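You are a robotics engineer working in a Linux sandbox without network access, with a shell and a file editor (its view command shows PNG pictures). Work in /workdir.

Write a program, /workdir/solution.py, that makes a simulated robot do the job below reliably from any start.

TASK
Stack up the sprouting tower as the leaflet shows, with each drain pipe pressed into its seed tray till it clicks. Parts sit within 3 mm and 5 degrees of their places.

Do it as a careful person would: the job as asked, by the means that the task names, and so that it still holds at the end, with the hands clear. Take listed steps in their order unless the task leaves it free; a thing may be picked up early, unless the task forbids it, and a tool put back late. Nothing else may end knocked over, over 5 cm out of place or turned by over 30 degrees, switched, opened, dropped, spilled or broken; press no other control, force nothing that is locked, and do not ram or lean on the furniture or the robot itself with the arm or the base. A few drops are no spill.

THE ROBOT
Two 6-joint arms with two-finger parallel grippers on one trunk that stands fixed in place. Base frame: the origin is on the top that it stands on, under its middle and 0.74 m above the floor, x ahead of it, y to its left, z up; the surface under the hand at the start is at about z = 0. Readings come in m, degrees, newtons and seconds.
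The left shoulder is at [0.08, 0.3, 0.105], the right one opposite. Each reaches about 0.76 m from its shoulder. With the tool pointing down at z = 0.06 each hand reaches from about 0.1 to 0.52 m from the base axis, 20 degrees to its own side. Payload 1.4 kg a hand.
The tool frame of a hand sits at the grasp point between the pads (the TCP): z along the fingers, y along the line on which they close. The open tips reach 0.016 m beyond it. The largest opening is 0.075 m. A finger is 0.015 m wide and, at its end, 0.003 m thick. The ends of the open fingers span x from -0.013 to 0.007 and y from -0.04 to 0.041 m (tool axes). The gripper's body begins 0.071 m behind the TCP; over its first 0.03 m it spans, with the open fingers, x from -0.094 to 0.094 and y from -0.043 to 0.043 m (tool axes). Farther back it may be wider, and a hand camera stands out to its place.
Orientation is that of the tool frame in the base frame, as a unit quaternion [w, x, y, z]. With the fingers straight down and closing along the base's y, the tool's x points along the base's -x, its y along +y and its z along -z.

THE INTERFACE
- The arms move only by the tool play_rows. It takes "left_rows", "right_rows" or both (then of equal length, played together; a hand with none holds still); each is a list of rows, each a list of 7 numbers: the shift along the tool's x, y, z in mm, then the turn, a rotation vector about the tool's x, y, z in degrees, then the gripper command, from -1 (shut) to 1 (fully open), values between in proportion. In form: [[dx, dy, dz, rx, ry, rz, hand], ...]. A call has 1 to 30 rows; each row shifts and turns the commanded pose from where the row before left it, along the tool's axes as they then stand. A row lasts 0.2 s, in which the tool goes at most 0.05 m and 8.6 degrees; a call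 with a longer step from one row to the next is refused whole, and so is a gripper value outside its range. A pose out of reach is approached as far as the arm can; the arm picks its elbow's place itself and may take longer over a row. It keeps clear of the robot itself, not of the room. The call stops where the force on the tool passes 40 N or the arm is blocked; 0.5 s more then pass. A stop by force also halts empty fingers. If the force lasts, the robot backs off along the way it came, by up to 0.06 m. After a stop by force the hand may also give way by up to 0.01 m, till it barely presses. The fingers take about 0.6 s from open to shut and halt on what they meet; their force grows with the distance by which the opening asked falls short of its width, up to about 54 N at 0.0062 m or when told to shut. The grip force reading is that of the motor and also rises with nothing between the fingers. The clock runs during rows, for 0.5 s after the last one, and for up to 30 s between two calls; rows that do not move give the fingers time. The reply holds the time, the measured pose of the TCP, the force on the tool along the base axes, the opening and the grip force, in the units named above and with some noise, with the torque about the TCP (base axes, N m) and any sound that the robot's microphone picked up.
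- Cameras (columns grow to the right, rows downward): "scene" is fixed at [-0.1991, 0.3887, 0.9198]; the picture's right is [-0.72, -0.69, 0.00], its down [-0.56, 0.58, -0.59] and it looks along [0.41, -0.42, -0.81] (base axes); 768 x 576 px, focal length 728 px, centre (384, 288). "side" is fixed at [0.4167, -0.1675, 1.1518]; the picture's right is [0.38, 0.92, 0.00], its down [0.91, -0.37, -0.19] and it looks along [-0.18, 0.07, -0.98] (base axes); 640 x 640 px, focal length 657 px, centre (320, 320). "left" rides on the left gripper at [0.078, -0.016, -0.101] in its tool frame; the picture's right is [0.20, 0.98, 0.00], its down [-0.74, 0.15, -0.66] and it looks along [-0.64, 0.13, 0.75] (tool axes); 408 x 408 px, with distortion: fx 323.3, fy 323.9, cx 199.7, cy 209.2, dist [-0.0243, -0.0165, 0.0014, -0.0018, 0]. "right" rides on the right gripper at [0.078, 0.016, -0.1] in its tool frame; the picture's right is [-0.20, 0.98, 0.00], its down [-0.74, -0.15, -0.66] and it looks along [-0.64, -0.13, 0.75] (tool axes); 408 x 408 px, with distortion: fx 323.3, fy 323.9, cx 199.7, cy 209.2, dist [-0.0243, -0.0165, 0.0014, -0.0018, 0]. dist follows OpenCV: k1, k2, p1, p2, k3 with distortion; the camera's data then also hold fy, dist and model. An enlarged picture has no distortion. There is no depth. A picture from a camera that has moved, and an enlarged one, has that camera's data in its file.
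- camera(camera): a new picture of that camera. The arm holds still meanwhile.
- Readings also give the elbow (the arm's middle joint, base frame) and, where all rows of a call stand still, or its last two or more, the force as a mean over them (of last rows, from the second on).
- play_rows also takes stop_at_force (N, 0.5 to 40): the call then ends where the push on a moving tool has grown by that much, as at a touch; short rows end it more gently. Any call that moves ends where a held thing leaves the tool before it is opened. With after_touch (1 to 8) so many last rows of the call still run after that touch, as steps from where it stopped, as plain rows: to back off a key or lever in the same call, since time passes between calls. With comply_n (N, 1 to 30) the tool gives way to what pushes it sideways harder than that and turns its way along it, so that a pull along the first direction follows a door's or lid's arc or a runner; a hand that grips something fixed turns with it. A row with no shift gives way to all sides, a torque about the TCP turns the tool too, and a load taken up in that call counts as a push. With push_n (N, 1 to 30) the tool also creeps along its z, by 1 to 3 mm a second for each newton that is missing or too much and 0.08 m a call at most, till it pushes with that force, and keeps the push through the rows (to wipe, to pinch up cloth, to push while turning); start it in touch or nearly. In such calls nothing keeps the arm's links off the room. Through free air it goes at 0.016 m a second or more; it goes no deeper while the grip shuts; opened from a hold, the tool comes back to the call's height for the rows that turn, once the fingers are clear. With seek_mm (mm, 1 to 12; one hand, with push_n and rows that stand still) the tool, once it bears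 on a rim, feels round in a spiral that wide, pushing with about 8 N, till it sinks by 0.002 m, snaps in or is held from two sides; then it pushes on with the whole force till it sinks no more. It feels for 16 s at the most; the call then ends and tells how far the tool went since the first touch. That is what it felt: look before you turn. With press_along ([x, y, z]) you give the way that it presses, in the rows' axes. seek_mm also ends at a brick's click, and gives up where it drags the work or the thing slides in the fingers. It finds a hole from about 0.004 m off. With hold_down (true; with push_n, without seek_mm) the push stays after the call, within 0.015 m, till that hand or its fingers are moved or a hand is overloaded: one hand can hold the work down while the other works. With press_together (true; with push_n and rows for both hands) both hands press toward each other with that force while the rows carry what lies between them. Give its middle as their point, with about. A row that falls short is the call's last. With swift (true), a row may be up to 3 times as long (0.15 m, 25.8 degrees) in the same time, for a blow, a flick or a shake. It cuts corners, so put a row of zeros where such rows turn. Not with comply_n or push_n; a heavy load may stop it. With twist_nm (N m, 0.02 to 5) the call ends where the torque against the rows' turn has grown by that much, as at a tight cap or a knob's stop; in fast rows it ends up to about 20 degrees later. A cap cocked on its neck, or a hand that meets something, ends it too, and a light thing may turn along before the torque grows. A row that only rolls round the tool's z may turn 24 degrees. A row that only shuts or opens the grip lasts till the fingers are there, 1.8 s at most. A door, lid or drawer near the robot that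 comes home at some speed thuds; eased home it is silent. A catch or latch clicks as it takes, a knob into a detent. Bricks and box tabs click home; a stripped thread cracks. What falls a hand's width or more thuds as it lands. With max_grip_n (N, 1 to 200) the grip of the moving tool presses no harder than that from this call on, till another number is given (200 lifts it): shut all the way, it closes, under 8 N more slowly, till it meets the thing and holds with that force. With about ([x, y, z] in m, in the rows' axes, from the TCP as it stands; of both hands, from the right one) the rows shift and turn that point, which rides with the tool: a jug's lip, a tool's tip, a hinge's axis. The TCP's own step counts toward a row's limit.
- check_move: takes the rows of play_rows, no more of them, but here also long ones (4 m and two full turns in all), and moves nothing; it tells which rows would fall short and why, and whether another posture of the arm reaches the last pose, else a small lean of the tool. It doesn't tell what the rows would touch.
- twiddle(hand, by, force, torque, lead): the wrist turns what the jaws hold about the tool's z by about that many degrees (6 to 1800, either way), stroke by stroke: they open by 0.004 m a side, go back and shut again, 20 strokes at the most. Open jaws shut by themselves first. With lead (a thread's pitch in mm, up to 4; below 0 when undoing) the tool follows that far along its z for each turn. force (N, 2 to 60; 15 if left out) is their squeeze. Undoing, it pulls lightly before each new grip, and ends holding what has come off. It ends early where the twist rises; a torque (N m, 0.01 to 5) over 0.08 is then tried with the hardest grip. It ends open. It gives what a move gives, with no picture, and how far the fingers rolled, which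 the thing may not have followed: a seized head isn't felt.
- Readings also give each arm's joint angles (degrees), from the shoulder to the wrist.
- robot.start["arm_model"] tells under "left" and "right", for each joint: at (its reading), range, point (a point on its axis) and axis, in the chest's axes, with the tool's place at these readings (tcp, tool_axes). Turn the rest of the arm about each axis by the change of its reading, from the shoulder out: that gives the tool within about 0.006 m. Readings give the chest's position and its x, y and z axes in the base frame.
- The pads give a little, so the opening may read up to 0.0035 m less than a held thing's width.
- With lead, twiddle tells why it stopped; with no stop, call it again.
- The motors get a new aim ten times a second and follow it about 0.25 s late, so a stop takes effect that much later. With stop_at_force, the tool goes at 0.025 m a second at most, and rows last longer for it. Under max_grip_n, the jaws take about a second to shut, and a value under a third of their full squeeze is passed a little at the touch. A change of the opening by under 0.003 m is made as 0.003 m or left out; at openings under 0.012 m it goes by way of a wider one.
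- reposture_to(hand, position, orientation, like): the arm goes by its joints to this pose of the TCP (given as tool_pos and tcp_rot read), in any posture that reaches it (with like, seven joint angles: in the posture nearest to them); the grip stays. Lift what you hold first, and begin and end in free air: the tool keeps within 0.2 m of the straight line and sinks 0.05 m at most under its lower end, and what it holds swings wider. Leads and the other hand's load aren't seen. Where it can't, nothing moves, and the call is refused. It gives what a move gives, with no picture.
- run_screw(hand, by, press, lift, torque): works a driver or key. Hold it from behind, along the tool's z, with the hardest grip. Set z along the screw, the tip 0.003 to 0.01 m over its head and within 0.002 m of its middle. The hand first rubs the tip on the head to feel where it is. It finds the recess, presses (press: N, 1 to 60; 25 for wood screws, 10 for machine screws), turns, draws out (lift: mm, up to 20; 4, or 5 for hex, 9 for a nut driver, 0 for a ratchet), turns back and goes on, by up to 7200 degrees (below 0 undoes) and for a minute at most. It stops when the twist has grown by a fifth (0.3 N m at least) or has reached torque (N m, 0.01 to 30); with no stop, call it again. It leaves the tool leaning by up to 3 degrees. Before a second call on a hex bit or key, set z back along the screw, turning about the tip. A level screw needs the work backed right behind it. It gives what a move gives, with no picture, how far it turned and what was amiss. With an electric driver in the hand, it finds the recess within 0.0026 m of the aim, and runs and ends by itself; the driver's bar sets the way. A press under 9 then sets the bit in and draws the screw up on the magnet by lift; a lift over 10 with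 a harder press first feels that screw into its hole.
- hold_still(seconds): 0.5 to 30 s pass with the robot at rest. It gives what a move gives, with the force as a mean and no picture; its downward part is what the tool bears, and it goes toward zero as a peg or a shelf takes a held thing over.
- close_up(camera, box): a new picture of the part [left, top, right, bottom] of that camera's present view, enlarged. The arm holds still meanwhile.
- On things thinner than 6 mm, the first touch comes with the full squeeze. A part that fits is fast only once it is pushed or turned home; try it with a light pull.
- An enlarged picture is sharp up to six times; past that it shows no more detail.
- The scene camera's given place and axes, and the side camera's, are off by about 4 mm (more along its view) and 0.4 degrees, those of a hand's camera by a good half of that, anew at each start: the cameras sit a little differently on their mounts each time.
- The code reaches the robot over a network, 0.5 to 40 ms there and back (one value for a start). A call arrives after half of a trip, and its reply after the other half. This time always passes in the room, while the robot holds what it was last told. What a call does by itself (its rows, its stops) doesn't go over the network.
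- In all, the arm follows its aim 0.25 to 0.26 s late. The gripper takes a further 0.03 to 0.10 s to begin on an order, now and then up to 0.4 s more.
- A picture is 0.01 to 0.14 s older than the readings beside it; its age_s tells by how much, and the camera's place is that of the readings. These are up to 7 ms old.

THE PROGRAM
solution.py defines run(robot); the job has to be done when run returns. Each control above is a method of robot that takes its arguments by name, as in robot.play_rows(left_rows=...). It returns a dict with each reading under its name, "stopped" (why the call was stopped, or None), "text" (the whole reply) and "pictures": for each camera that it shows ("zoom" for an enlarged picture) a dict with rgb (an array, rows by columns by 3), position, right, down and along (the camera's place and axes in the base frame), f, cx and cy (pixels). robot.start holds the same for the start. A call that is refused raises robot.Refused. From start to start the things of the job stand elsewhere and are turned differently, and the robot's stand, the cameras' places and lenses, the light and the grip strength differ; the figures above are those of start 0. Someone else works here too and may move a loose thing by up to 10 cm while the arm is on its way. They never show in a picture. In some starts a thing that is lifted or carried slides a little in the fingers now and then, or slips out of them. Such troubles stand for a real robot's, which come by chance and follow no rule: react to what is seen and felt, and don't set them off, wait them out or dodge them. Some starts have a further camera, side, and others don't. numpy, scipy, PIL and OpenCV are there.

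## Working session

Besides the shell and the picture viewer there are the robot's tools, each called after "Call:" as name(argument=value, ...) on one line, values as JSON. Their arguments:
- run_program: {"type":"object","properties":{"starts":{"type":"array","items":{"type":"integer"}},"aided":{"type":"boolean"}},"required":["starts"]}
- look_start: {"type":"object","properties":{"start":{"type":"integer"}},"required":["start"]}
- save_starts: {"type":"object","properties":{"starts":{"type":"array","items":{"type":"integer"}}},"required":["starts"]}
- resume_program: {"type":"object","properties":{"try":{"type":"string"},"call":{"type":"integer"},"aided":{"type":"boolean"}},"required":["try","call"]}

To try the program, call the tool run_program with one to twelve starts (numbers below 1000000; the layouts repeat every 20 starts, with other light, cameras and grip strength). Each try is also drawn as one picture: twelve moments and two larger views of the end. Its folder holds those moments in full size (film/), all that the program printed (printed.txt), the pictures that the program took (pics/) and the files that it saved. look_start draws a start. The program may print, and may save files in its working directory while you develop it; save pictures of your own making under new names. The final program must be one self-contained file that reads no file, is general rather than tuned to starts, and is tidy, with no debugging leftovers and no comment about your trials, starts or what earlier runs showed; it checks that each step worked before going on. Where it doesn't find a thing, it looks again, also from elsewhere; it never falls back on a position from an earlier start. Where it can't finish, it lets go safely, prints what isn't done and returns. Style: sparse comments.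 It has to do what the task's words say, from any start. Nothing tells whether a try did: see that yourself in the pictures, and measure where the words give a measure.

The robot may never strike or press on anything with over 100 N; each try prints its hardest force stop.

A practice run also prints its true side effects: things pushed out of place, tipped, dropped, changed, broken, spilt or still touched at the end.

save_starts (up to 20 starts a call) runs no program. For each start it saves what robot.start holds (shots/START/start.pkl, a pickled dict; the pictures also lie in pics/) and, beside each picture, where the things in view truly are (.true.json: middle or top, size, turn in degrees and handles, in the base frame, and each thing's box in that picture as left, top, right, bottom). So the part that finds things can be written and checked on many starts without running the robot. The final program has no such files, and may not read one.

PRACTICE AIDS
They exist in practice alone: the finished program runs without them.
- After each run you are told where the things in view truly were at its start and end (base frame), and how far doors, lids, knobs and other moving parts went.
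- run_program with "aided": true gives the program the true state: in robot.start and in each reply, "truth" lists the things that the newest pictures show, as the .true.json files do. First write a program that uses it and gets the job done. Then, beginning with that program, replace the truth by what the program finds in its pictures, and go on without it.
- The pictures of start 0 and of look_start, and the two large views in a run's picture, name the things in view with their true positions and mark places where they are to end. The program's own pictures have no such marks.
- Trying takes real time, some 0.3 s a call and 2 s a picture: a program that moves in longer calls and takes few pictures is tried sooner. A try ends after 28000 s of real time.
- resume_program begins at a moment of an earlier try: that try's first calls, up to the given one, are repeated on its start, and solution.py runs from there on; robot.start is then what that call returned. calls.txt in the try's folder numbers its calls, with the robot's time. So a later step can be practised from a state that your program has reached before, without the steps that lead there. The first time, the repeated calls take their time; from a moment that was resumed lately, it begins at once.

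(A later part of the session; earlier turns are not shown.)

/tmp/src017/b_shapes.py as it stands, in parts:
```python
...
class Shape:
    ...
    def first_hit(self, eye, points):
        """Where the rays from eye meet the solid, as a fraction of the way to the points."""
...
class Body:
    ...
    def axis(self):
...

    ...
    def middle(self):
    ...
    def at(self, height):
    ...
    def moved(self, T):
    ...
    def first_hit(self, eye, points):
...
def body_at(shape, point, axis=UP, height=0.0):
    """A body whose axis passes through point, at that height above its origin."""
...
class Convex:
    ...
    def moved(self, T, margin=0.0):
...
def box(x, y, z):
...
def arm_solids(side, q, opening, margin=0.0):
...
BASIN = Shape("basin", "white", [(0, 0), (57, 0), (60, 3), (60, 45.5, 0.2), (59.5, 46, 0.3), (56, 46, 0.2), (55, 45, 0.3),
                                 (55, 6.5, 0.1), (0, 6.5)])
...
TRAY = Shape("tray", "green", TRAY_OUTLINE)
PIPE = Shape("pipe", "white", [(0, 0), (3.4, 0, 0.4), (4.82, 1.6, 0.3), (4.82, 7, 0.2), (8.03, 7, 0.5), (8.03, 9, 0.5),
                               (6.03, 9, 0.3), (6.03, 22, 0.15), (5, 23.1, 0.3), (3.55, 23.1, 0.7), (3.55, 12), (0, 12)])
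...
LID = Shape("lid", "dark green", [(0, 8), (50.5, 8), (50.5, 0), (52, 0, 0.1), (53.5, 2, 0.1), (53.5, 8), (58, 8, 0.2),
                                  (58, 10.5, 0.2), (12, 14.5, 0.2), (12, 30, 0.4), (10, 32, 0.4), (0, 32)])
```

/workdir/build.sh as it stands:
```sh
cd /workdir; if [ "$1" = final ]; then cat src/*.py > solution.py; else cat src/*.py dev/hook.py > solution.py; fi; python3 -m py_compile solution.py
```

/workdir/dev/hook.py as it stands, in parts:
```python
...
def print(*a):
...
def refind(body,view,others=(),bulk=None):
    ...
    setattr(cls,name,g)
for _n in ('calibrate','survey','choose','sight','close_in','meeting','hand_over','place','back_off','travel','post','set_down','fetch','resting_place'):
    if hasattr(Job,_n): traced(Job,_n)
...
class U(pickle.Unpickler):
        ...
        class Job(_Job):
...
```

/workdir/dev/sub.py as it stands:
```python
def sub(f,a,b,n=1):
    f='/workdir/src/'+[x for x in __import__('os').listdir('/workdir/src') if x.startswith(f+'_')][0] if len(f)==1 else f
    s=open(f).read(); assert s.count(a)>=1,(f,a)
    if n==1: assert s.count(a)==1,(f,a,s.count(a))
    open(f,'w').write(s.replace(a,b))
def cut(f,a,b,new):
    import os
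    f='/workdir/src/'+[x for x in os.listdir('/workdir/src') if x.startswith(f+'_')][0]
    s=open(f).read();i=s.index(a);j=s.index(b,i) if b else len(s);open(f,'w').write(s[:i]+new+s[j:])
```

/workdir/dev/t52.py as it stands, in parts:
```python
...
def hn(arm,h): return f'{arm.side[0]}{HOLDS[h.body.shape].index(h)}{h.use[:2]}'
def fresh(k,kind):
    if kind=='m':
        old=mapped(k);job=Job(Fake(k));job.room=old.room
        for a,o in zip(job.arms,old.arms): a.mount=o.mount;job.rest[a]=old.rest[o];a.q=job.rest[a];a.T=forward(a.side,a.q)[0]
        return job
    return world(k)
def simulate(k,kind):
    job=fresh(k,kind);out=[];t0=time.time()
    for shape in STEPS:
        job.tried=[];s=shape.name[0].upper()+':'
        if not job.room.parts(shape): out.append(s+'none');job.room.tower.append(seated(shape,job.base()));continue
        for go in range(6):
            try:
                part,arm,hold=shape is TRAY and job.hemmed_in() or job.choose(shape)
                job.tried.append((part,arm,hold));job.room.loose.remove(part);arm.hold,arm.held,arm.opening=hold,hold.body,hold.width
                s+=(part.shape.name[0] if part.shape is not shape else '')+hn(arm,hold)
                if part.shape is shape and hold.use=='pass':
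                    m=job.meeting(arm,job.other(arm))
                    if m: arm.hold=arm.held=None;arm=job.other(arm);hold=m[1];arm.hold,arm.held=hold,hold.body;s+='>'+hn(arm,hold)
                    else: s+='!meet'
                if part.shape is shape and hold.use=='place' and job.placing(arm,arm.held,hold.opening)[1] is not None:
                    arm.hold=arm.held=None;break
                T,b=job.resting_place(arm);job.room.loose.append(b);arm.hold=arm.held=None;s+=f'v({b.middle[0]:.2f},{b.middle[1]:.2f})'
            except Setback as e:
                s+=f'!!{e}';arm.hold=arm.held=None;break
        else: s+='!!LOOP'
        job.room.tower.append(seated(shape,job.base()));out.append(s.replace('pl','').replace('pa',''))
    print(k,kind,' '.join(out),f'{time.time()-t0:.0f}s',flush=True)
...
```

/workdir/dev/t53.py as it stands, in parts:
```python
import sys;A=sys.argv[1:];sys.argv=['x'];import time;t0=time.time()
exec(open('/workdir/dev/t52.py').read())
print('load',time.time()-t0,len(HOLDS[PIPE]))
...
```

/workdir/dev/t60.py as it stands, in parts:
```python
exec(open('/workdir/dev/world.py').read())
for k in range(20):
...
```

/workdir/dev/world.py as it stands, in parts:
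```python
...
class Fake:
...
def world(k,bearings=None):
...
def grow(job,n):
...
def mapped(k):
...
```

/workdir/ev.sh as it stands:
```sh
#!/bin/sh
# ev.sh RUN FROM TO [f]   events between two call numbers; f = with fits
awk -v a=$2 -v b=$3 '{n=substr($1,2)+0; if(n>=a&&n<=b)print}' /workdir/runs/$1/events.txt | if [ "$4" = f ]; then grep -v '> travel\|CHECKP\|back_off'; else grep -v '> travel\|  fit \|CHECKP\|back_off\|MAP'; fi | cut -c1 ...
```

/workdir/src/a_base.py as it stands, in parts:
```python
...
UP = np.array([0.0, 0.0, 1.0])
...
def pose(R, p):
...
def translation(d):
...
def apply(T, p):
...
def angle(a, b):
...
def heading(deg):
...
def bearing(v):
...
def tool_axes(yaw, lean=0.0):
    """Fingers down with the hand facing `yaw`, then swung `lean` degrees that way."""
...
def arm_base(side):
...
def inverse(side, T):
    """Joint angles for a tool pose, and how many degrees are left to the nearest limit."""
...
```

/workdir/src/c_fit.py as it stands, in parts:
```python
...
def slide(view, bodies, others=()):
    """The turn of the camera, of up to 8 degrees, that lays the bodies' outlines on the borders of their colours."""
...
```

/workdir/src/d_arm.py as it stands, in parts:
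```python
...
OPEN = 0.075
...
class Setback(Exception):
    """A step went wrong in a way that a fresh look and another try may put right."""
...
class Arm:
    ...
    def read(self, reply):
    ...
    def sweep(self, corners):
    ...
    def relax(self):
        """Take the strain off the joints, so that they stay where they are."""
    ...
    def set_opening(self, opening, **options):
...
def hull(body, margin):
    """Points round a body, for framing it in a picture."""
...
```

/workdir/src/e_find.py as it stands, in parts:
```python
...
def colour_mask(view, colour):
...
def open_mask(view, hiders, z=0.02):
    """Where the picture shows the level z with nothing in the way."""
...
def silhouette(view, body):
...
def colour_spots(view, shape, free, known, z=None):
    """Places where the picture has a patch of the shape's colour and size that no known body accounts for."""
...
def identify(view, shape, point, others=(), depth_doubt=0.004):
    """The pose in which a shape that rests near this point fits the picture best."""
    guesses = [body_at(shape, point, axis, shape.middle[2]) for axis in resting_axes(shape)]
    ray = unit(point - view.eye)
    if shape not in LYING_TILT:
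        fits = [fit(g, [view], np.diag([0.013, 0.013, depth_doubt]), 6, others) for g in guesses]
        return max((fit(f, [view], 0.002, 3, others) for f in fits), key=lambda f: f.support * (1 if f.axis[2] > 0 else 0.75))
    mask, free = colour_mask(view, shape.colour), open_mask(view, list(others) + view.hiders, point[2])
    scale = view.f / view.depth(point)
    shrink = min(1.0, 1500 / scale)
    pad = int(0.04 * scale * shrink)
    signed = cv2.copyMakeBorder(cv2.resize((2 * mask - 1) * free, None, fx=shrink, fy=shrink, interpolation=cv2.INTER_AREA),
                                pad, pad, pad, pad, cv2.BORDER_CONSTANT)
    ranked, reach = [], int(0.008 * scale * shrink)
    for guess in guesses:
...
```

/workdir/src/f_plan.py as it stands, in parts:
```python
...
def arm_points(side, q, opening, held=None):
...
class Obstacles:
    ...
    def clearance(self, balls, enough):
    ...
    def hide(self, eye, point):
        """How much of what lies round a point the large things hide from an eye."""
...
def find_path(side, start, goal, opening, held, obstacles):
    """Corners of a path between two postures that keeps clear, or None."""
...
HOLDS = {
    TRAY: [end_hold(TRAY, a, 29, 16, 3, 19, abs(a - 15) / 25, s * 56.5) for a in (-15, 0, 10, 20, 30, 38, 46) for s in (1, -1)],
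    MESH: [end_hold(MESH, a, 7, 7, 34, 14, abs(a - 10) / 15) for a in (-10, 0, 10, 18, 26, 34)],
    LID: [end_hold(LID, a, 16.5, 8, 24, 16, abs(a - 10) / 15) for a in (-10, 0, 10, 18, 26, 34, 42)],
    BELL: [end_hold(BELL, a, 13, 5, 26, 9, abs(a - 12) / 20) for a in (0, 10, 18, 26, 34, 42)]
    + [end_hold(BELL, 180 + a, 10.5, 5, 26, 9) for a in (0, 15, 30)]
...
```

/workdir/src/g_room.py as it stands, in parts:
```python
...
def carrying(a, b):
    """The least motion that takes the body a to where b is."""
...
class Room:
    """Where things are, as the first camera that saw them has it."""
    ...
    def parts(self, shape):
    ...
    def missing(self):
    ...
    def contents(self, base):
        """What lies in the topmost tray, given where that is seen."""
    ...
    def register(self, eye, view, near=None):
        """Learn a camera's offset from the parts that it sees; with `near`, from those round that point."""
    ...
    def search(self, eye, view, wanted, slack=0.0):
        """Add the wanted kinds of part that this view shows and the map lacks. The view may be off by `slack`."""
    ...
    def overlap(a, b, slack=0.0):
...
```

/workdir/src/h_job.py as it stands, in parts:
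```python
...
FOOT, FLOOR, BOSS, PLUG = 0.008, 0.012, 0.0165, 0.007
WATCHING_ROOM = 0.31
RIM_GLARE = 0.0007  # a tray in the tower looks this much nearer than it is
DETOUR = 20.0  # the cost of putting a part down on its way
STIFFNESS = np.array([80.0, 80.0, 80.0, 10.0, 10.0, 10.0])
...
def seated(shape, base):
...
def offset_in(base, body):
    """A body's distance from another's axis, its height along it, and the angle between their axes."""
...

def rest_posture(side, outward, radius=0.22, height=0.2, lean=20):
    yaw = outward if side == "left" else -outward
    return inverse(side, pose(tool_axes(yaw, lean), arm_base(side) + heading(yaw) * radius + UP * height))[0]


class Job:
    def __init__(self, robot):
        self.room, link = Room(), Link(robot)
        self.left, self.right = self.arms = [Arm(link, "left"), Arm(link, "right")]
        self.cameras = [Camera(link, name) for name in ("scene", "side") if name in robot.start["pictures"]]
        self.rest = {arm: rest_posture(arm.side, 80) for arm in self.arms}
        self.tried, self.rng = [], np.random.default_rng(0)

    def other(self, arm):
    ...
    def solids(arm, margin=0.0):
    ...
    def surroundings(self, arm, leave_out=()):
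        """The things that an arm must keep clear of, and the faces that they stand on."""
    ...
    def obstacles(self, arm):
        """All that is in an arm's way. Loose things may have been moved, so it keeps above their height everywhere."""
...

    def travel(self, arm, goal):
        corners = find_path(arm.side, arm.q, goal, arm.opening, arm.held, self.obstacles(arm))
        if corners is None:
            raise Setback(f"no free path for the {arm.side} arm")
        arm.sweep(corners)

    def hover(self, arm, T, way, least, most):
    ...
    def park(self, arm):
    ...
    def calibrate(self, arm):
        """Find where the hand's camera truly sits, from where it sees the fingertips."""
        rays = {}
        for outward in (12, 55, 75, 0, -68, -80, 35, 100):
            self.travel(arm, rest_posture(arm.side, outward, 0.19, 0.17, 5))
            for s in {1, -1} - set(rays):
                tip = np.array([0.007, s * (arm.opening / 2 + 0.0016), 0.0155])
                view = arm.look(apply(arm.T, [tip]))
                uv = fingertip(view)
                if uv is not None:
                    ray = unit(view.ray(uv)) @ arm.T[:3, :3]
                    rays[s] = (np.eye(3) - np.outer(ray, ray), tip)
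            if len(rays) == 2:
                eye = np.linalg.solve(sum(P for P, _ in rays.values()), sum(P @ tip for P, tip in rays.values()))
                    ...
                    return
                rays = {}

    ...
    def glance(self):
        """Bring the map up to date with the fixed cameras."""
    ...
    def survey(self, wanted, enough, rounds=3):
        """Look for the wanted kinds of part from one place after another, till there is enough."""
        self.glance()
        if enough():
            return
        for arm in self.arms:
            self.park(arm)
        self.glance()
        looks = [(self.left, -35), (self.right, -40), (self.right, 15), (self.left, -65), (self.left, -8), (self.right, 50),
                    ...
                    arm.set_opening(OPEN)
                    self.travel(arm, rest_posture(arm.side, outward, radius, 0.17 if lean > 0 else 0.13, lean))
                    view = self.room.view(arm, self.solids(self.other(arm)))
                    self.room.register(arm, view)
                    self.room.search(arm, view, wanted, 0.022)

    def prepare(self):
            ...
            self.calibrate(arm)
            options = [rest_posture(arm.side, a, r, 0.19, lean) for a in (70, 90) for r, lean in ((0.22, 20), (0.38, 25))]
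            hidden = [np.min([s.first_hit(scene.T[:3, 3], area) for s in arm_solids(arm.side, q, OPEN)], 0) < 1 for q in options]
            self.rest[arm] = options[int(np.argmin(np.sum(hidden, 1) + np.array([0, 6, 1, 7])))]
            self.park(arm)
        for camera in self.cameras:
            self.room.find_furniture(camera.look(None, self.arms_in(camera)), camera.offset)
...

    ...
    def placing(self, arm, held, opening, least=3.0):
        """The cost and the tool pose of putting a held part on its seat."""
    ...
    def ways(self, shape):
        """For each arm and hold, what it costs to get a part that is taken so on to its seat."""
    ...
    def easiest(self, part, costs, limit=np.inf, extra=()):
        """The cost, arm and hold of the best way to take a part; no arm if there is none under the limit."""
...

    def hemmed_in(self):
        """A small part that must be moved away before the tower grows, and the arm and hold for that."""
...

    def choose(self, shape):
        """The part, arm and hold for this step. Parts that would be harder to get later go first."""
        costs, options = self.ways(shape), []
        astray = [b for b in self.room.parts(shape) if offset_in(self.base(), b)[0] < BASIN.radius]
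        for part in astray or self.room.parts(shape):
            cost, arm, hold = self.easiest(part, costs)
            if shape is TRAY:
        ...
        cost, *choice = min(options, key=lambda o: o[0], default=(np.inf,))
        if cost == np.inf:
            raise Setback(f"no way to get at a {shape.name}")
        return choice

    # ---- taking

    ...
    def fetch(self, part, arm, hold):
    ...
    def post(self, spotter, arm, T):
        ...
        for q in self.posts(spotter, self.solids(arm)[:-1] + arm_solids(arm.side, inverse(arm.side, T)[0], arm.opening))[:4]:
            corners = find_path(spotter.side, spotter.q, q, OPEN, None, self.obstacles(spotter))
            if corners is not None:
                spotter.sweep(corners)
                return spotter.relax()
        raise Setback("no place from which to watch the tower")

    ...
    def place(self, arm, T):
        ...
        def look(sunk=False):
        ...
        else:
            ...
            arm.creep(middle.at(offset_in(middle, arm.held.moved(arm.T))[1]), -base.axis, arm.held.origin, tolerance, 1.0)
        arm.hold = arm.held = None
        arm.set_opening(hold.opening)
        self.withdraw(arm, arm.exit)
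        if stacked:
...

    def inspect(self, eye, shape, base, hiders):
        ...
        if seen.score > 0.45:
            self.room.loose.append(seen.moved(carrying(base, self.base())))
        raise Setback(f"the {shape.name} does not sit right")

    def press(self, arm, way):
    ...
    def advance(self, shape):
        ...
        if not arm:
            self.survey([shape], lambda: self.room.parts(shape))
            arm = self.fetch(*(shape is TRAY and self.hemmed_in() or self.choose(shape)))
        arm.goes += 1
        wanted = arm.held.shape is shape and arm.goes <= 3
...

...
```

```bash
cd /workdir && cat src/b_shapes.py
```

```text
# ---------------------------------------------------------------- shapes

class Shape:
    """A solid of revolution; the outline runs anticlockwise in (radius, height), in mm.

    A third number marks a corner that shows as a line on the surface, and gives its weight.
    """

    def __init__(self, name, colour, outline):
        self.name, self.colour = name, colour
        self.a = np.array([v[:2] for v in outline], float) * 1e-3
        self.b = np.roll(self.a, -1, 0)
        self.crease = np.array([v[2] if len(v) > 2 else 0.0 for v in outline])
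        d = self.b - self.a
        self.normal = np.c_[d[:, 1], -d[:, 0]] / np.linalg.norm(d, axis=1)[:, None]
        self.radius, self.low, self.high = self.a[:, 0].max(), self.a[:, 1].min(), self.a[:, 1].max()
        self.middle = np.array([0, 0, (self.low + self.high) / 2])
        self.extent = math.hypot(self.radius, (self.high - self.low) / 2)
        self.small = self.extent < 0.03
        self.flat = np.abs(d[:, 1]) < 1e-9
        self.side = ~self.flat & (self.a[:, 0] + self.b[:, 0] > 0)

    def first_hit(self, eye, points):
        """Where the rays from eye meet the solid, as a fraction of the way to the points."""
        D = points - eye
        dz = np.where(np.abs(D[:, 2]) < 1e-9, 1e-9, D[:, 2])[:, None]
        a, b = self.a[self.flat], self.b[self.flat]
        t = (a[:, 1] - eye[2]) / dz
        r = np.hypot(eye[0] + t * D[:, :1], eye[1] + t * D[:, 1:2])
        ok = (t > 0) & (r >= np.minimum(a[:, 0], b[:, 0])) & (r <= np.maximum(a[:, 0], b[:, 0]))
        best = np.where(ok, t, np.inf).min(1)
        a, b = self.a[self.side], self.b[self.side]
        k = (b[:, 0] - a[:, 0]) / (b[:, 1] - a[:, 1])
        r0, dr = a[:, 0] + k * (eye[2] - a[:, 1]), k * dz
        qa = (D[:, :2] ** 2).sum(1)[:, None] - dr ** 2
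        qa = np.where(np.abs(qa) < 1e-14, 1e-14, qa)
        qb = (D[:, :2] @ eye[:2])[:, None] - r0 * dr
        disc = qb ** 2 - qa * (eye[:2] @ eye[:2] - r0 ** 2)
        root = np.sqrt(np.maximum(disc, 0))
        for t in ((-qb - root) / qa, (-qb + root) / qa):
            z = eye[2] + t * dz
            ok = (disc > 0) & (t > 0) & (z >= np.minimum(a[:, 1], b[:, 1])) & (z <= np.maximum(a[:, 1], b[:, 1]))
            best = np.minimum(best, np.where(ok, t, np.inf).min(1))
        return best

    def distance(self, points):
        rz = np.c_[np.hypot(points[:, 0], points[:, 1]), points[:, 2]]
        real = self.flat | self.side
        a, d = self.a[real], (self.b - self.a)[real]
        gap = rz[:, None] - a
        gap = gap - d * np.clip((gap * d).sum(2) / (d * d).sum(1), 0, 1)[..., None]
        low, high = np.minimum(a[:, 1], a[:, 1] + d[:, 1]), np.maximum(a[:, 1], a[:, 1] + d[:, 1])
        wall = a[:, 0] + (rz[:, 1:] - a[:, 1]) * d[:, 0] / np.where(high > low, d[:, 1], 1)
        within = ((rz[:, 1:] >= low) & (rz[:, 1:] < high) & (wall > rz[:, :1])).sum(1) % 2
        return np.sqrt((gap ** 2).sum(2).min(1)) * (1 - 2 * within)

    def rings(self, n=20):
        t = np.linspace(0, 2 * np.pi, n, endpoint=False)
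        return np.vstack([np.c_[r * np.cos(t), r * np.sin(t), np.full(n, z)] for r, z in self.a])

    def contours(self, eye, step):
        """Edges seen from eye: points, tangents, outward normals, weights, and which lie on the outline."""
        parts = []
        for i, (r, z) in enumerate(self.a):
            n0, n1 = self.normal[i - 1], self.normal[i]
            convex = n0[0] * n1[1] - n0[1] * n1[0] > 0
            if r < 1e-4 or not (convex or self.crease[i]):
                continue
            n = max(12, int(2 * np.pi * r / step))
            phi = (np.arange(n) + 0.5) * 2 * np.pi / n
            c, s, zero = np.cos(phi), np.sin(phi), np.zeros(n)
            dr, dz = eye[0] * c + eye[1] * s - r, eye[2] - z
            f0, f1 = n0[0] * dr + n0[1] * dz > 0, n1[0] * dr + n1[1] * dz > 0
            w = np.where(f0 & f1, self.crease[i], ((f0 ^ f1) & convex) * 1.0)
            m = n0 + n1
            parts.append(np.c_[r * c, r * s, zero + z, -s, c, zero, m[0] * c, m[0] * s, zero + m[1], w, f0 ^ f1])
        rho, toward = math.hypot(eye[0], eye[1]), math.atan2(eye[1], eye[0])
        for a, b, (nr, nz) in zip(self.a, self.b, self.normal):
            n = int(round(np.linalg.norm(b - a) / step))
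            if nr < 0.3 or n == 0 or abs(a[0] * nr - nz * (eye[2] - a[1])) >= nr * rho:
                continue
            half = math.acos((a[0] * nr - nz * (eye[2] - a[1])) / (nr * rho))
            rz = a + ((np.arange(n) + 0.5) / n)[:, None] * (b - a)
            for phi in (toward - half, toward + half):
                c, s = math.cos(phi), math.sin(phi)
                rest = [-nz * c, -nz * s, nr, nr * c, nr * s, nz, 1.0, 1.0]
                parts.append(np.c_[rz[:, 0] * c, rz[:, 0] * s, rz[:, 1], np.tile(rest, (n, 1))])
        E = np.vstack(parts)
        E = E[E[:, 9] > 0]
        ray = E[:, :3] - eye
        out = np.cross(ray, E[:, 3:6])
        out *= (np.sign((out * E[:, 6:9]).sum(1)) / np.maximum(np.linalg.norm(out, axis=1), 1e-12))[:, None]
        hit = self.first_hit(eye, E[:, :3] + out * 6e-5)
        seen = hit > 1 - 6e-4 / np.linalg.norm(ray, axis=1)
        return E[seen, :3], E[seen, 3:6], out[seen], E[seen, 9], np.isinf(hit[seen]) & (E[seen, 10] > 0)


class Body:
    """A shape at a pose; the turn about its own axis has no meaning."""

    def __init__(self, shape, T):
        self.shape, self.T, self.extent = shape, T, shape.extent

    @property
    def origin(self):
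        return self.T[:3, 3]

    @property
    def axis(self):
        return self.T[:3, 2]

    @property
    def middle(self):
        return apply(self.T, self.shape.middle)

    def at(self, height):
        return self.origin + self.axis * height

    def moved(self, T):
        return Body(self.shape, T @ self.T)

    def first_hit(self, eye, points):
        back = inv(self.T)
        return self.shape.first_hit(apply(back, eye), apply(back, points))

    def distance(self, points):
        return self.shape.distance((points - self.origin) @ self.T[:3, :3])


def turn_onto(a, b):
    axis = np.cross(a, b)
    return rot(axis if np.linalg.norm(axis) > 1e-9 else np.cross(a, [0.6, 0.8, 0.01]), angle(a, b))


def body_at(shape, point, axis=UP, height=0.0):
    """A body whose axis passes through point, at that height above its origin."""
    return Body(shape, pose(turn_onto(UP, axis), np.asarray(point) - unit(axis) * height))


class Convex:
    def __init__(self, points, planes=None):
        self.points = np.asarray(points, float)
        self.planes = np.unique(ConvexHull(self.points).equations.round(6), axis=0) if planes is None else planes
        self.middle = self.points.mean(0)
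        self.extent = np.linalg.norm(self.points - self.middle, axis=1).max()

    def moved(self, T, margin=0.0):
        normals = self.planes[:, :3] @ T[:3, :3].T
        return Convex(apply(T, self.points), np.c_[normals, self.planes[:, 3] - normals @ T[:3, 3] - margin])

    def first_hit(self, eye, points):
        slope = (points - eye) @ self.planes[:, :3].T
        slope = np.where(np.abs(slope) < 1e-12, 1e-12, slope)
        t = -(self.planes[:, :3] @ eye + self.planes[:, 3]) / slope
        enter, leave = np.where(slope < 0, t, 0).max(1), np.where(slope > 0, t, np.inf).min(1)
        return np.where(enter < leave, enter, np.inf)

    def distance(self, points):
        return (points @ self.planes[:, :3].T + self.planes[:, 3]).max(1)


def box(x, y, z):
    corners = [(a, b, c) for a in x for b in y for c in z]
    return Convex(corners, np.c_[np.vstack([-np.eye(3), np.eye(3)]), [x[0], y[0], z[0], -x[1], -y[1], -z[1]]])


@functools.lru_cache(maxsize=None)
def rod(length, radius):
    rings = ((-0.9 * radius, 0.55), (-0.3 * radius, 1.08), (length + 0.3 * radius, 1.08), (length + 0.9 * radius, 0.55))
    return Convex([heading(a) * radius * r + UP * z for z, r in rings for a in range(0, 360, 45)])


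def bar(a, b, radius):
    d = np.subtract(b, a)
    return rod(round(math.sqrt(d @ d), 3), radius).moved(pose(turn_onto(UP, d), a))


# A finger in sections: z, its extent in x, and its inner and outer face in y (mm).
FINGER = np.array([(16, -5, 7, 0, 2.5), (-10, -30, 7, 0, 7), (-33, -50, 7, 0.5, 17), (-46, -76, 7, 1, 25), (-62, -94, 7, 1, 26)])
FINGER_PIECES = [Convex([(x * 1e-3, y * 1e-3, s[0] * 1e-3) for s in pair for x in s[1:3] for y in s[3:5]])
                 for pair in zip(FINGER, FINGER[1:])]
PALM = box((-0.096, 0.008), (-0.05, 0.05), (-0.09, -0.06))
MOTORS = box((-0.08, -0.008), (-0.036, 0.036), (-0.21, -0.09))
CAMERA_MOUNT = box((0.0, 0.1), (-0.03, 0.03), (-0.125, -0.095))


def hand_solids(T, opening, margin=0.0):
    sides = [T @ pose(np.diag([1.0, s, 1.0]), [0, s * opening / 2, 0]) for s in (1, -1)]
    return [piece.moved(S, margin) for S in sides for piece in FINGER_PIECES] + [PALM.moved(T, margin)]


def arm_solids(side, q, opening, margin=0.0):
    T, joints = forward(side, q)
    joints = [arm_base(side), *joints]
    links = [bar(a, b, 0.042 + margin) for a, b in zip(joints, joints[1:])]
    return links + [MOTORS.moved(T, margin), CAMERA_MOUNT.moved(T, margin)] + hand_solids(T, opening, margin)


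BASIN = Shape("basin", "white", [(0, 0), (57, 0), (60, 3), (60, 45.5, 0.2), (59.5, 46, 0.3), (56, 46, 0.2), (55, 45, 0.3),
                                 (55, 6.5, 0.1), (0, 6.5)])
TRAY_OUTLINE = [(5, 0), (51.5, 0, 0.1), (53.5, 2, 0.1), (53.5, 8), (58, 8), (58, 48, 0.4), (55.6, 48, 0.3), (55, 47.2, 0.2),
                (55, 11.7), (8.9, 11.7, 0.1), (8.9, 16, 0.4), (6.1, 16, 0.4), (5, 14.6, 0.4)]
TRAY = Shape("tray", "green", TRAY_OUTLINE)
PIPE = Shape("pipe", "white", [(0, 0), (3.4, 0, 0.4), (4.82, 1.6, 0.3), (4.82, 7, 0.2), (8.03, 7, 0.5), (8.03, 9, 0.5),
                               (6.03, 9, 0.3), (6.03, 22, 0.15), (5, 23.1, 0.3), (3.55, 23.1, 0.7), (3.55, 12), (0, 12)])
MESH = Shape("mesh", "white", [(13.7, 0), (53.5, 0, 0.2), (53.5, 5, 0.2), (17, 5), (17, 18, 0.5), (14.9, 18, 0.2), (13.7, 16.8, 0.3)])
HUB = Shape("hub", "white", [(13.7, 0), (14, 0), (17, 5), (17, 18, 0.5), (14.9, 18, 0.2), (13.7, 16.8, 0.3)])
BELL = Shape("bell", "red", [(0, 0), (0, 22), (10.7, 22), (10.7, 0.8, 0.3), (13.05, 0.8, 0.3), (13.05, 21.9, 0.3), (11.95, 25, 0.3),
                             (0, 25)])
STACKS = [Shape("stack", "green", [(5, 8 - 40 * n), (58, 8 - 40 * n), *TRAY_OUTLINE[5:]]) for n in range(3)]
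LID = Shape("lid", "dark green", [(0, 8), (50.5, 8), (50.5, 0), (52, 0, 0.1), (53.5, 2, 0.1), (53.5, 8), (58, 8, 0.2),
                                  (58, 10.5, 0.2), (12, 14.5, 0.2), (12, 30, 0.4), (10, 32, 0.4), (0, 32)])
```

```bash
cd /workdir && grep -h "STOP" runs/01[4-8]_*/events.txt | cut -c1-170 | sed 's/^\[[^]]*\]//' | sort | uniq -c | sort -rn | head -20; grep -n "STOP" runs/017_start26/events.txt | head; grep -c . runs/017_start26/events.txt
```

```text
      3  STOP stopped in row 7 (right hand): the arm was blocked (forearm on something outside); the commanded pose is now the measured one
      2  STOP stopped in row 7 (right hand): the arm was blocked; the commanded pose is now the measured one
      2  STOP stopped in row 13 (right hand): the arm was blocked (forearm on something outside); the commanded pose is now the measured one
      2  STOP stopped in row 12 (right hand): the arm was blocked (forearm on something outside); the commanded pose is now the measured one
      1  STOP stopped in row 9 (right hand): the arm was blocked (forearm on something outside); the commanded pose is now the measured one
      1  STOP stopped in row 6 (right hand): the arm was blocked (forearm on something outside); the commanded pose is now the measured one
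      1  STOP stopped in row 17 (right hand): the arm was blocked (forearm on something outside); the commanded pose is now the measured one
      1  STOP stopped in row 14 (right hand): the arm was blocked (forearm on something outside); the commanded pose is now the measured one
      1  STOP stopped in row 11 (right hand): the arm was blocked (forearm on something outside); the commanded pose is now the measured one
      1  STOP stopped in row 10 (right hand): the held thing left the tool; the commanded pose is now the measured one
      1  STOP stopped in row 10 (right hand): the arm was blocked; the commanded pose is now the measured one
823:[719 753s] STOP stopped in row 10 (right hand): the held thing left the tool; the commanded pose is now the measured one
824
```

```bash
cd /workdir && W=150 ./ev.sh 017_start26 690 730 | tail -14; tail -5 runs/017_start26/events.txt | cut -c1-200
```

```text
[701 717s] > hand_over right
[701 717s] > meeting right left
[701 717s] < meeting ([ 73.031 -34.665 140.684  -3.595 -11.411  28.984] hold9 [-0.017  0.004  0.026]) cpu 0.2
[707 726s] the pipe can't be seen in the other hand; trying again
[707 726s] > survey (basin) <function Job.add.<l
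[709 726s] > hand_over right
[709 726s] > meeting right left
[709 726s] < meeting ([ 60.649 -31.479 157.991 -43.992   0.414   7.062] hold9 [-0.017  0.004  0.027]) cpu 0.2
[715 734s] the pipe can't be seen in the other hand; trying again
[715 734s] Not done: the pipe
[719 753s]     TRUE pipe@[ 0.494 -0.512  0.018]/60
[719 753s] SOUND heard: thud, thud
[719 753s] STOP stopped in row 10 (right hand): the held thing left the tool; the commanded pose is now the measured one
[720 754s]     TRUE pipe@[ 0.508 -0.55   0.008]/99
[717 744s] > travel right [-70.    -18.033 104.538  73.495  -0.     -0.   ]
[719 753s]     TRUE pipe@[ 0.494 -0.512  0.018]/60
[719 753s] SOUND heard: thud, thud
[719 753s] STOP stopped in row 10 (right hand): the held thing left the tool; the commanded pose is now the measured one
[720 754s]     TRUE pipe@[ 0.508 -0.55   0.008]/99
```

```bash
cd /workdir && cat > /tmp/e1.py <<'EOF'
import sys; sys.path.insert(0,'/workdir/dev')
from sub import *
sub('h','''    def travel(self, arm, goal):
        corners = find_path(arm.side, arm.q, goal, arm.opening, arm.held, self.obstacles(arm))
        if corners is None:
            raise Setback(f"no free path for the {arm.side} arm")
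        arm.sweep(corners)
''','''    def try_travel(self, arm, goal):
        corners = find_path(arm.side, arm.q, goal, arm.opening, arm.held, self.obstacles(arm))
        if corners is not None:
            arm.sweep(corners)
        return corners is not None

    def travel(self, arm, goal):
        if not self.try_travel(arm, goal):
            raise Setback(f"no free path for the {arm.side} arm")

    def visit(self, arm, goal):
        """Take an empty hand to a posture that it can do without, if there is ample room."""
        return self.obstacles(arm).clearance(arm_points(arm.side, goal, OPEN), 0.03) >= 0.03 and self.try_travel(arm, goal)
''')
sub('h','''            self.travel(arm, rest_posture(arm.side, outward, 0.19, 0.17, 5))
            for s in {1, -1} - set(rays):
''','''            if not self.visit(arm, rest_posture(arm.side, outward, 0.19, 0.17, 5)):
                continue
            for s in {1, -1} - set(rays):
''')
sub('h','''                    self.travel(arm, rest_posture(arm.side, outward, radius, 0.17 if lean > 0 else 0.13, lean))
                    view = self.room.view(arm, self.solids(self.other(arm)))
                    self.room.register(arm, view)
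                    self.room.search(arm, view, wanted, 0.022)
''','''                    if self.visit(arm, rest_posture(arm.side, outward, radius, 0.17 if lean > 0 else 0.13, lean)):
                        view = self.room.view(arm, self.solids(self.other(arm)))
                        self.room.register(arm, view)
                        self.room.search(arm, view, wanted, 0.022)

    def vantage(self, point):
        """Take a hand to where its camera looks down on a point with nothing in the way; gives that arm."""
        options = []
        for arm in self.arms:
            self.park(arm)
            target, things = point + arm.offset, Obstacles(self.surroundings(arm)[0])
            for yaw, radius, height, lean in self.rng.uniform([-25, 0.1, 0.09, -15], [25, 0.45, 0.3, 35], (1500, 4)):
                yaw += bearing(target - arm_base(arm.side))
                T = pose(tool_axes(yaw, lean), arm_base(arm.side) + heading(yaw) * radius + UP * height)
                (q, margin), eye = inverse(arm.side, T), apply(T, arm.mount[:3, 3])
                aside = angle(target - eye, T[:3, :3] @ OVER_THE_FINGERS)
                if margin > 4 and aside < 14:
                    cost = (aside / 12) ** 2 + (angle(eye - target, UP) / 25) ** 2 + (np.linalg.norm(eye - target) / 0.07 - 3.5) ** 2
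                    options.append((cost + 8 * things.hide(eye, target), arm, q))
        for _, arm, q in sorted(options, key=lambda o: o[0])[:30]:
            arm.set_opening(OPEN)
            if self.visit(arm, q):
                return arm
        raise Setback("no place from which to look")

    def examine(self, part):
        """Make a part out afresh, from near by."""
        arm = self.vantage(part.middle)
        view = self.room.view(arm, self.solids(self.other(arm)))
        self.room.register(arm, view, part.middle)
        self.room.loose.remove(part)
        self.room.search(arm, view, [part.shape], 0.022)

    def search_tower(self):
        """Look for a missing part that has fallen into the tower or on to it."""
        room, top = self.room, self.base().at(self.base().shape.high)
        arm = self.vantage(top)
        base = self.base().moved(translation(arm.offset if arm.tower_offset is None else arm.tower_offset))
        view = arm.look(hull(base, 0.035))
        outline = room.outline(base)
        base = base.moved(slide(view, outline))
        seen = refind(base, view, self.tower_at, outline[0].shape)
        base = seen if seen.score > 0.45 else base
        for shape in room.missing():
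            level = base.at(FLOOR + 0.01) if shape.small else seated(shape, base).middle
            hiders = [] if shape in (TRAY, LID) else [base] + room.contents(base)
            for spot in colour_spots(view, shape, open_mask(view, view.hiders + hiders, level[2]), room.contents(base), level[2]):
                if np.linalg.norm(spot - level) < TRAY.radius:
                    close = arm.look(hull(body_at(shape, spot, UP, shape.middle[2]), 0.014))
                    found = identify(close, shape, spot, hiders, 0.008)
                    coloured = colour_mask(close, shape.colour)[silhouette(close, found) > 0].mean()
                    if found.score > 0.55 and found.seen > 60 and (shape.small or coloured > 0.8):
                        room.loose.append(found.moved(carrying(base, self.base())))
                        break
''')
sub('h','''            options = [rest_posture(arm.side, a, r, 0.19, lean) for a in (70, 90) for r, lean in ((0.22, 20), (0.38, 25))]
            hidden = [np.min([s.first_hit(scene.T[:3, 3], area) for s in arm_solids(arm.side, q, OPEN)], 0) < 1 for q in options]
            self.rest[arm] = options[int(np.argmin(np.sum(hidden, 1) + np.array([0, 6, 1, 7])))]
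            self.park(arm)
''','''            things, options = Obstacles(self.surroundings(arm)[0]), []
            for outward, (radius, lean, cost) in itertools.product((70, 90), ((0.22, 20, 0), (0.17, 12, 3), (0.38, 25, 6))):
                q = rest_posture(arm.side, outward, radius, 0.19, lean)
                hidden = np.min([s.first_hit(scene.T[:3, 3], area) for s in arm_solids(arm.side, q, OPEN)], 0) < 1
                options.append((cost + outward / 20 + hidden.sum() - 3000 * things.clearance(arm_points(arm.side, q, OPEN), 0.05), q))
            self.rest[arm] = min(options, key=lambda o: o[0])[1]
            self.park(arm)
''')
sub('h','''        self.rest = {arm: rest_posture(arm.side, 80) for arm in self.arms}''','''        self.rest = {arm: rest_posture(arm.side, 70, 0.17, 0.19, 12) for arm in self.arms}''')
sub('h','def rest_posture(side, outward, radius=0.22, height=0.2, lean=20):','def rest_posture(side, outward, radius, height, lean):')
sub('h','''            corners = find_path(spotter.side, spotter.q, q, OPEN, None, self.obstacles(spotter))
            if corners is not None:
                spotter.sweep(corners)
                return spotter.relax()
''','''            if self.try_travel(spotter, q):
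                return spotter.relax()
''')
sub('h','''WATCHING_ROOM = 0.31
''','''WATCHING_ROOM = 0.31
OVER_THE_FINGERS = np.array([-0.37, 0, 0.93])  # where a hand's camera sees best
''')
cut('h','    def hemmed_in(self):','    def choose(self, shape):','''    def astray(self):
        return [b for b in self.room.loose if offset_in(self.base(), b)[0] < BASIN.radius]

    def hemmed_in(self, part):
        """Would a small part be hard to get at once the tower has grown?"""
        near = part.shape.small and offset_in(self.base(), part)[0] < 0.2 and sum(Room.overlap(t[0], part) for t in self.tried) < 3
        return near and self.easiest(part, self.ways(part.shape), DETOUR, [seated(TRAY, self.base())])[1] is None

    def in_the_way(self, shape):
        """A part that must be moved away before this step, and the arm and hold for that."""
        for part in self.room.loose:
            if part.shape is not shape and (part in self.astray() or shape is TRAY and self.hemmed_in(part)):
                _, arm, hold = self.easiest(part, {(arm, hold): hold.cost for arm in self.arms for hold in HOLDS[part.shape]})
                if arm is not None:
                    return part, arm, hold

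''')
sub('h','''        astray = [b for b in self.room.parts(shape) if offset_in(self.base(), b)[0] < BASIN.radius]
        for part in astray or self.room.parts(shape):
''','''        parts = [b for b in self.astray() if b.shape is shape] or self.room.parts(shape)
        for part in parts:
''')
sub('h','''        if cost == np.inf:
            raise Setback(f"no way to get at a {shape.name}")
''','''        if cost == np.inf:
            for part in parts:
                self.examine(part)
            raise Setback(f"no way to get at a {shape.name}")
''')
sub('h','''            self.survey([shape], lambda: self.room.parts(shape))
            arm = self.fetch(*(shape is TRAY and self.hemmed_in() or self.choose(shape)))
''','''            self.glance()
            if self.lost and self.room.missing():
                self.search_tower()
            self.survey([shape], lambda: self.room.parts(shape))
            arm = self.fetch(*(self.in_the_way(shape) or self.choose(shape)))
''')
EOF
python3 /tmp/e1.py; grep -n "lost" src/h_job.py
```

```text
790:            if self.lost and self.room.missing():
```

```bash
cd /workdir && cat > /tmp/e2.py <<'EOF'
import sys; sys.path.insert(0,'/workdir/dev')
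from sub import *
sub('h','''            self.glance()
            if self.lost and self.room.missing():
''','''            if self.dropped and self.room.missing():
''')
sub('h','''        self.tried, self.rng = [], np.random.default_rng(0)
''','''        self.tried, self.dropped, self.rng = [], False, np.random.default_rng(0)
''')
sub('h','''                arm.hold = arm.held = None
            if arm.exit is not None:
''','''                arm.hold, arm.held, self.dropped = None, None, True
            if arm.exit is not None:
''')
sub('h','''            self.room.loose.append(seen.moved(carrying(base, self.base())))
        raise Setback''','''            self.room.loose.append(seen.moved(carrying(base, self.base())))
        self.dropped = True
        raise Setback''')
sub('e','(1 if f.axis[2] > 0 else 0.75)','(1 if f.axis[2] > 0 else 0.6)')
sub('/workdir/dev/t52.py','shape is TRAY and job.hemmed_in() or job.choose(shape)','job.in_the_way(shape) or job.choose(shape)')
sub('/workdir/dev/t52.py','''def simulate(k,kind):
    job=fresh(k,kind)''','''def simulate(k,kind):
    Job.examine=lambda s,p:None
    job=fresh(k,kind)''')
sub('/workdir/dev/t52.py','job.placing(arm,arm.held,hold.opening)[1]','job.placing(arm,arm.held,hold.opening,1.2)[1]')
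sub('/workdir/dev/hook.py',"'fetch','resting_place')","'fetch','resting_place','examine','search_tower','vantage')")
EOF
python3 /tmp/e2.py; sh build.sh; (python3 dev/t52.py 'range(10)' w > /tmp/a.txt 2>&1 &  python3 dev/t52.py 'range(10,20)' w > /tmp/b.txt 2>&1; wait); cat /tmp/a.txt /tmp/b.txt | cut -c1-260
```

```text
0 w T:r13 P:l16>r3 M:r2 B:r2 T:r7 P:l16>r3 M:r2 B:r2 T:l7v(0.37,0.05)r7 P:l21>r3 M:r3 B:r4 L:r3 6s
1 w T:r9 P:r3 M:r2 B:r2 T:r7 P:l17>r3 M:r2 B:r2 T:l7v(0.15,-0.04)r7 P:l17>r3 M:r3 B:l13>r2 L:r3 6s
2 w T:40shv(0.14,-0.13)pr68shv(0.15,0.05)l7 P:l17>r3 M:r2 B:r2 T:r11 P:l17>r3 M:r2 B:r2 T:r9 P:r3 M:r3 B:r2 L:r3 14s
3 w T:r10 P:r3 M:r2 B:r2 T:pr72shv(0.20,0.04)r7 P:l17>r3 M:r2 B:r2 T:l7v(0.15,-0.04)r7 P:l17>r3 M:r3 B:r2 L:r3 9s
4 w T:r11 P:r3 M:r2 B:r2 T:r7 P:l17>r3 M:r2 B:r2 T:l7v(0.15,-0.04)r6 P:l15>r3 M:r3 B:r2 L:r3 4s
5 w T:pr223shv(0.24,-0.12)l8 P:l17>r3 M:r2 B:r2 T:r13 P:l17>r3 M:r2 B:r2 T:r9 P:l21>r3 M:r3 B:r3 L:r3 7s
6 w T:r10 P:r3 M:r2 B:r2 T:r7 P:r3 M:r2 B:r2 T:l7v(0.14,-0.12)r7 P:l21>r4 M:r3 B:r2 L:r3 6s
7 w T:l7 P:r3 M:r2 B:r2 T:r9 P:r3 M:r2 B:r2 T:r9 P:l19>r3 M:r3 B:l11>r2 L:r3 5s
8 w T:pr143shv(0.24,-0.12)r9 P:l17>r3 M:r2 B:r1 T:r7 P:l18>r4 M:r2 B:r2 T:l7v(0.14,-0.16)r7 P:l17>r3 M:r3 B:r3 L:r3 8s
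9 w T:l7 P:r3 M:r2 B:r2 T:r13 P:r3 M:r3 B:r2 T:r11 P:l20>r3 M:r3 B:r3 L:r4 6s
10 w T:l7 P:l13>r3 M:r2 B:r2 T:r11 P:l19>r3 M:r2 B:r2 T:r9 P:l19>r3 M:r3 B:r2 L:r3 5s
11 w T:r9 P:l18>r3 M:r2 B:r1 T:r9 P:l17>r3 M:r2 B:r2 T:r7 P:!!no way to get at a pipe M:r3 B:r2 L:r3 7s
12 w T:r9 P:r3 M:r2 B:r1 T:r6 P:l16>r3 M:r2 B:r2 T:l7v(0.16,-0.07)r7 P:l17>r3 M:r3 B:r2 L:r3 5s
13 w T:l9 P:r3 M:r2 B:r2 T:r10 P:r3 M:r2 B:r2 T:r9 P:l16>r3 M:r3 B:r2 L:r3 4s
14 w T:l7 P:r3 M:r2 B:r2 T:r10 P:l16>r3 M:r3 B:r2 T:r9 P:l21>r3 M:r4 B:r3 L:r4 5s
15 w T:l9 P:l16>r3 M:r2 B:r2 T:r11 P:l21>r3 M:r3 B:l13>r3 T:r9 P:l21>r3 M:r4 B:r30shv(0.15,0.04)l13>r3 L:r3 6s
16 w T:l7 P:r3 M:r2 B:r1 T:r8 P:r3 M:r2 B:r2 T:r9 P:l20>r3 M:r4 B:r2 L:r3 6s
17 w T:pr236shv(0.14,0.08)r11 P:r3 M:r2 B:r1 T:r7 P:l21>r3 M:r2 B:r2 T:r7 P:l20>r3 M:r4 B:l11>r2 L:r3 8s
18 w T:l7 P:r3 M:r2 B:r2 T:l6 P:r3 M:r2 B:r2 T:r11 P:l22>r3 M:r3 B:r3 L:r3 5s
19 w T:r7 P:l17>r3 M:r2 B:r2 T:r13 P:l17>r3 M:r2 B:r2 T:l7v(0.15,-0.04)r6 P:l17>r3 M:r4 B:r2 L:r3 5s
```

```bash
cd /workdir && cat > dev/t61.py <<'EOF'
import sys; sys.argv=sys.argv[:1]
exec(open('/workdir/dev/t52.py').read())
job=world(11)
print(job.base().origin,[(b.shape.name,b.middle.round(3),round(angle(b.axis,UP)),round(bearing(b.axis))) for b in job.room.loose])
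for n in range(4):
    grow(job,n)
    for p in job.room.parts(PIPE):
        c,a,h=job.easiest(p,job.ways(PIPE))
        print(n,p.middle.round(3),round(c,1),a and hn(a,h), job.hemmed_in(p))
EOF
python3 dev/t61.py
```

```text
[ 0.318 -0.169  0.   ] [('tray', array([0.247, 0.199, 0.032]), 0, 0), ('mesh', array([ 0.384, -0.346,  0.017]), 0, 0), ('bell', array([0.23 , 0.055, 0.022]), 0, 0), ('tray', array([0.387, 0.137, 0.032]), 0, 0), ('mesh', array([ 0.385, -0.539,  0.017]), 0, 0), ('bell', array([0.269, 0.103, 0.022]), 0, 0), ('tray', array([ 0.387, -0.007,  0.032]), 0, 0), ('mesh', array([ 0.236, -0.485,  0.017]), 0, 0), ('bell', array([ 0.22 , -0.027,  0.022]), 0, 0), ('lid', array([ 0.24 , -0.341,  0.024]), 0, 0), ('pipe', array([0.294, 0.059, 0.016]), 99, -176), ('pipe', array([ 0.17 , -0.029,  0.007]), 98, -121), ('pipe', array([ 0.288, -0.059,  0.016]), 99, 99)]
0 [0.294 0.059 0.016] 4.1 l18pa False
0 [ 0.17  -0.029  0.007] inf None False
0 [ 0.288 -0.059  0.016] 5.0 l17pa False
1 [0.294 0.059 0.016] 4.3 l18pa False
1 [ 0.17  -0.029  0.007] inf None False
1 [ 0.288 -0.059  0.016] 5.6 l18pa True
2 [0.294 0.059 0.016] 4.5 l18pa False
2 [ 0.17  -0.029  0.007] inf None False
2 [ 0.288 -0.059  0.016] 23.4 l39sh True
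3 [0.294 0.059 0.016] 4.9 l18pa False
3 [ 0.17  -0.029  0.007] inf None False
3 [ 0.288 -0.059  0.016] 23.4 l39sh True
```

```bash
cd /workdir && cat > /tmp/e3.py <<'EOF'
import sys; sys.path.insert(0,'/workdir/dev')
from sub import *
sub('/workdir/dev/t52.py',"old=mapped(k);job=Job(Fake(k));job.room=old.room","old=mapped(k);job=Job(Fake(k));job.room=old.room;w=world(k).room;job.room.table_end=w.table_end;job.room.fixtures=job.room.fixtures+[box((-1, 1), (-2, w.table_end), (0, 1))]")
sub('/workdir/dev/t52.py',"a.mount=o.mount;job.rest[a]=old.rest[o];","a.mount=o.mount;")
EOF
python3 /tmp/e3.py; (python3 dev/t52.py 'range(10)' m > /tmp/a.txt 2>&1 &  python3 dev/t52.py 'range(10,20)' m > /tmp/b.txt 2>&1; wait); cat /tmp/a.txt /tmp/b.txt | cut -c1-260
```

```text
0 m T:r13 P:l16>r3 M:r2 B:r2 T:r6 P:l17>r3 M:r2 B:r2 T:l7v(0.35,0.05)r7 P:l17>r3 M:r3 B:r4 L:r3 6s
1 m T:r9 P:r3 M:r2 B:r2 T:r7 P:l17>r3 M:r2 B:r2 T:l7v(0.15,-0.04)r7 P:l18>r4 M:r3 B:none L:r3 6s
2 m T:pr38shv(0.14,-0.13)178shv(0.39,-0.02)l7 P:l17>r3 M:r2 B:r2 T:r10 P:r3 M:r2 B:r2 T:r9 P:l19>r3 M:r3 B:r2 L:r3 17s
3 m T:pr63shv(0.18,0.04)r8 P:r3 M:r2 B:r1 T:r7 P:l17>r3 M:r2 B:r2 T:l7v(0.15,-0.04)r7 P:l17>r3 M:r3 B:r2 L:r3 8s
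4 m T:r11 P:r3 M:r2 B:r2 T:r7 P:l17>r3 M:r2 B:r2 T:l7v(0.15,-0.04)r6 P:l17>r3 M:r3 B:l14>r2 L:r3 6s
5 m T:pr143shv(0.24,-0.12)l8 P:l17>r3 M:r2 B:r2 T:r13 P:l21>r3 M:r3 B:r2 T:r9 P:l20>r3 M:r3 B:r3 L:r3 6s
6 m T:r11 P:r3 M:r2 B:r1 T:r6 P:r3 M:r2 B:r2 T:l7v(0.33,0.09)r6 P:l19>r3 M:r3 B:r2 L:r3 5s
7 m T:pr233shv(0.24,-0.06)l7 P:r3 M:r2 B:r2 T:r8 P:l17>r3 M:r2 B:r2 T:r9 P:r3 M:r3 B:l11>r3 L:r3 6s
8 m T:l11 P:l19>r3 M:r2 B:r1 T:r9 P:l19>r3 M:r2 B:r2 T:r7 P:l17>r3 M:r3 B:r3 L:r3 4s
9 m T:l7 P:r3 M:r2 B:r2 T:r11 P:r3 M:r3 B:r2 T:r11 P:l17>r3 M:r4 B:r3 L:r4 6s
10 m T:l7 P:l13>r3 M:r2 B:r2 T:r11 P:l21>r4 M:r2 B:r2 T:r9 P:l21>r3 M:r3 B:r3 L:r3 6s
11 m T:pr233shv(0.17,-0.14)r9 P:l17>r3 M:r2 B:r1 T:r9 P:l17>r3 M:r2 B:r2 T:r7 P:l233shv(0.32,0.09)l17>r3 M:r3 B:r2 L:r3 10s
12 m T:r9 P:r3 M:r2 B:r1 T:r7 P:l20>r3 M:r2 B:r2 T:l7v(0.14,-0.13)r7 P:l21>r3 M:r3 B:r2 L:r3 5s
13 m T:l9 P:r3 M:r2 B:r2 T:r10 P:r3 M:r2 B:r2 T:r9 P:l21>r3 M:r3 B:r2 L:r3 5s
14 m T:l7 P:r3 M:r2 B:r2 T:18v(0.20,0.01)r10 P:l17>r3 M:r3 B:r2 T:r11 P:l20>r6 M:r4 B:r3 L:r4 8s
15 m T:l7 P:l17>r3 M:r2 B:r3 T:r11 P:l22>r3 M:r3 B:l11>r1 T:r9 P:l21>r3 M:r4 B:l40shv(0.41,0.02)l11>r5 L:r3 7s
16 m T:l7 P:r3 M:r2 B:r1 T:r9 P:r3 M:r2 B:r2 T:r9 P:l16>r3 M:r4 B:r2 L:r3 5s
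17 m T:r11 P:r3 M:r2 B:r1 T:r7 P:l20>r3 M:r2 B:r2 T:r7 P:r233shv(0.39,-0.05)l17>r3 M:r4 B:l11>r2 L:r3 10s
18 m T:pr39shv(0.18,0.04)l7 P:r3 M:r2 B:r2 T:l6 P:r3 M:r2 B:r2 T:r11 P:l18>r3 M:r3 B:r3 L:r3 10s
19 m T:73shv(0.20,0.04)r7 P:l17>r3 M:r2 B:r2 T:r13 P:l16>r3 M:r2 B:r2 T:l7v(0.16,-0.02)r6 P:l21>r3 M:r4 B:r2 L:r3 7s
```

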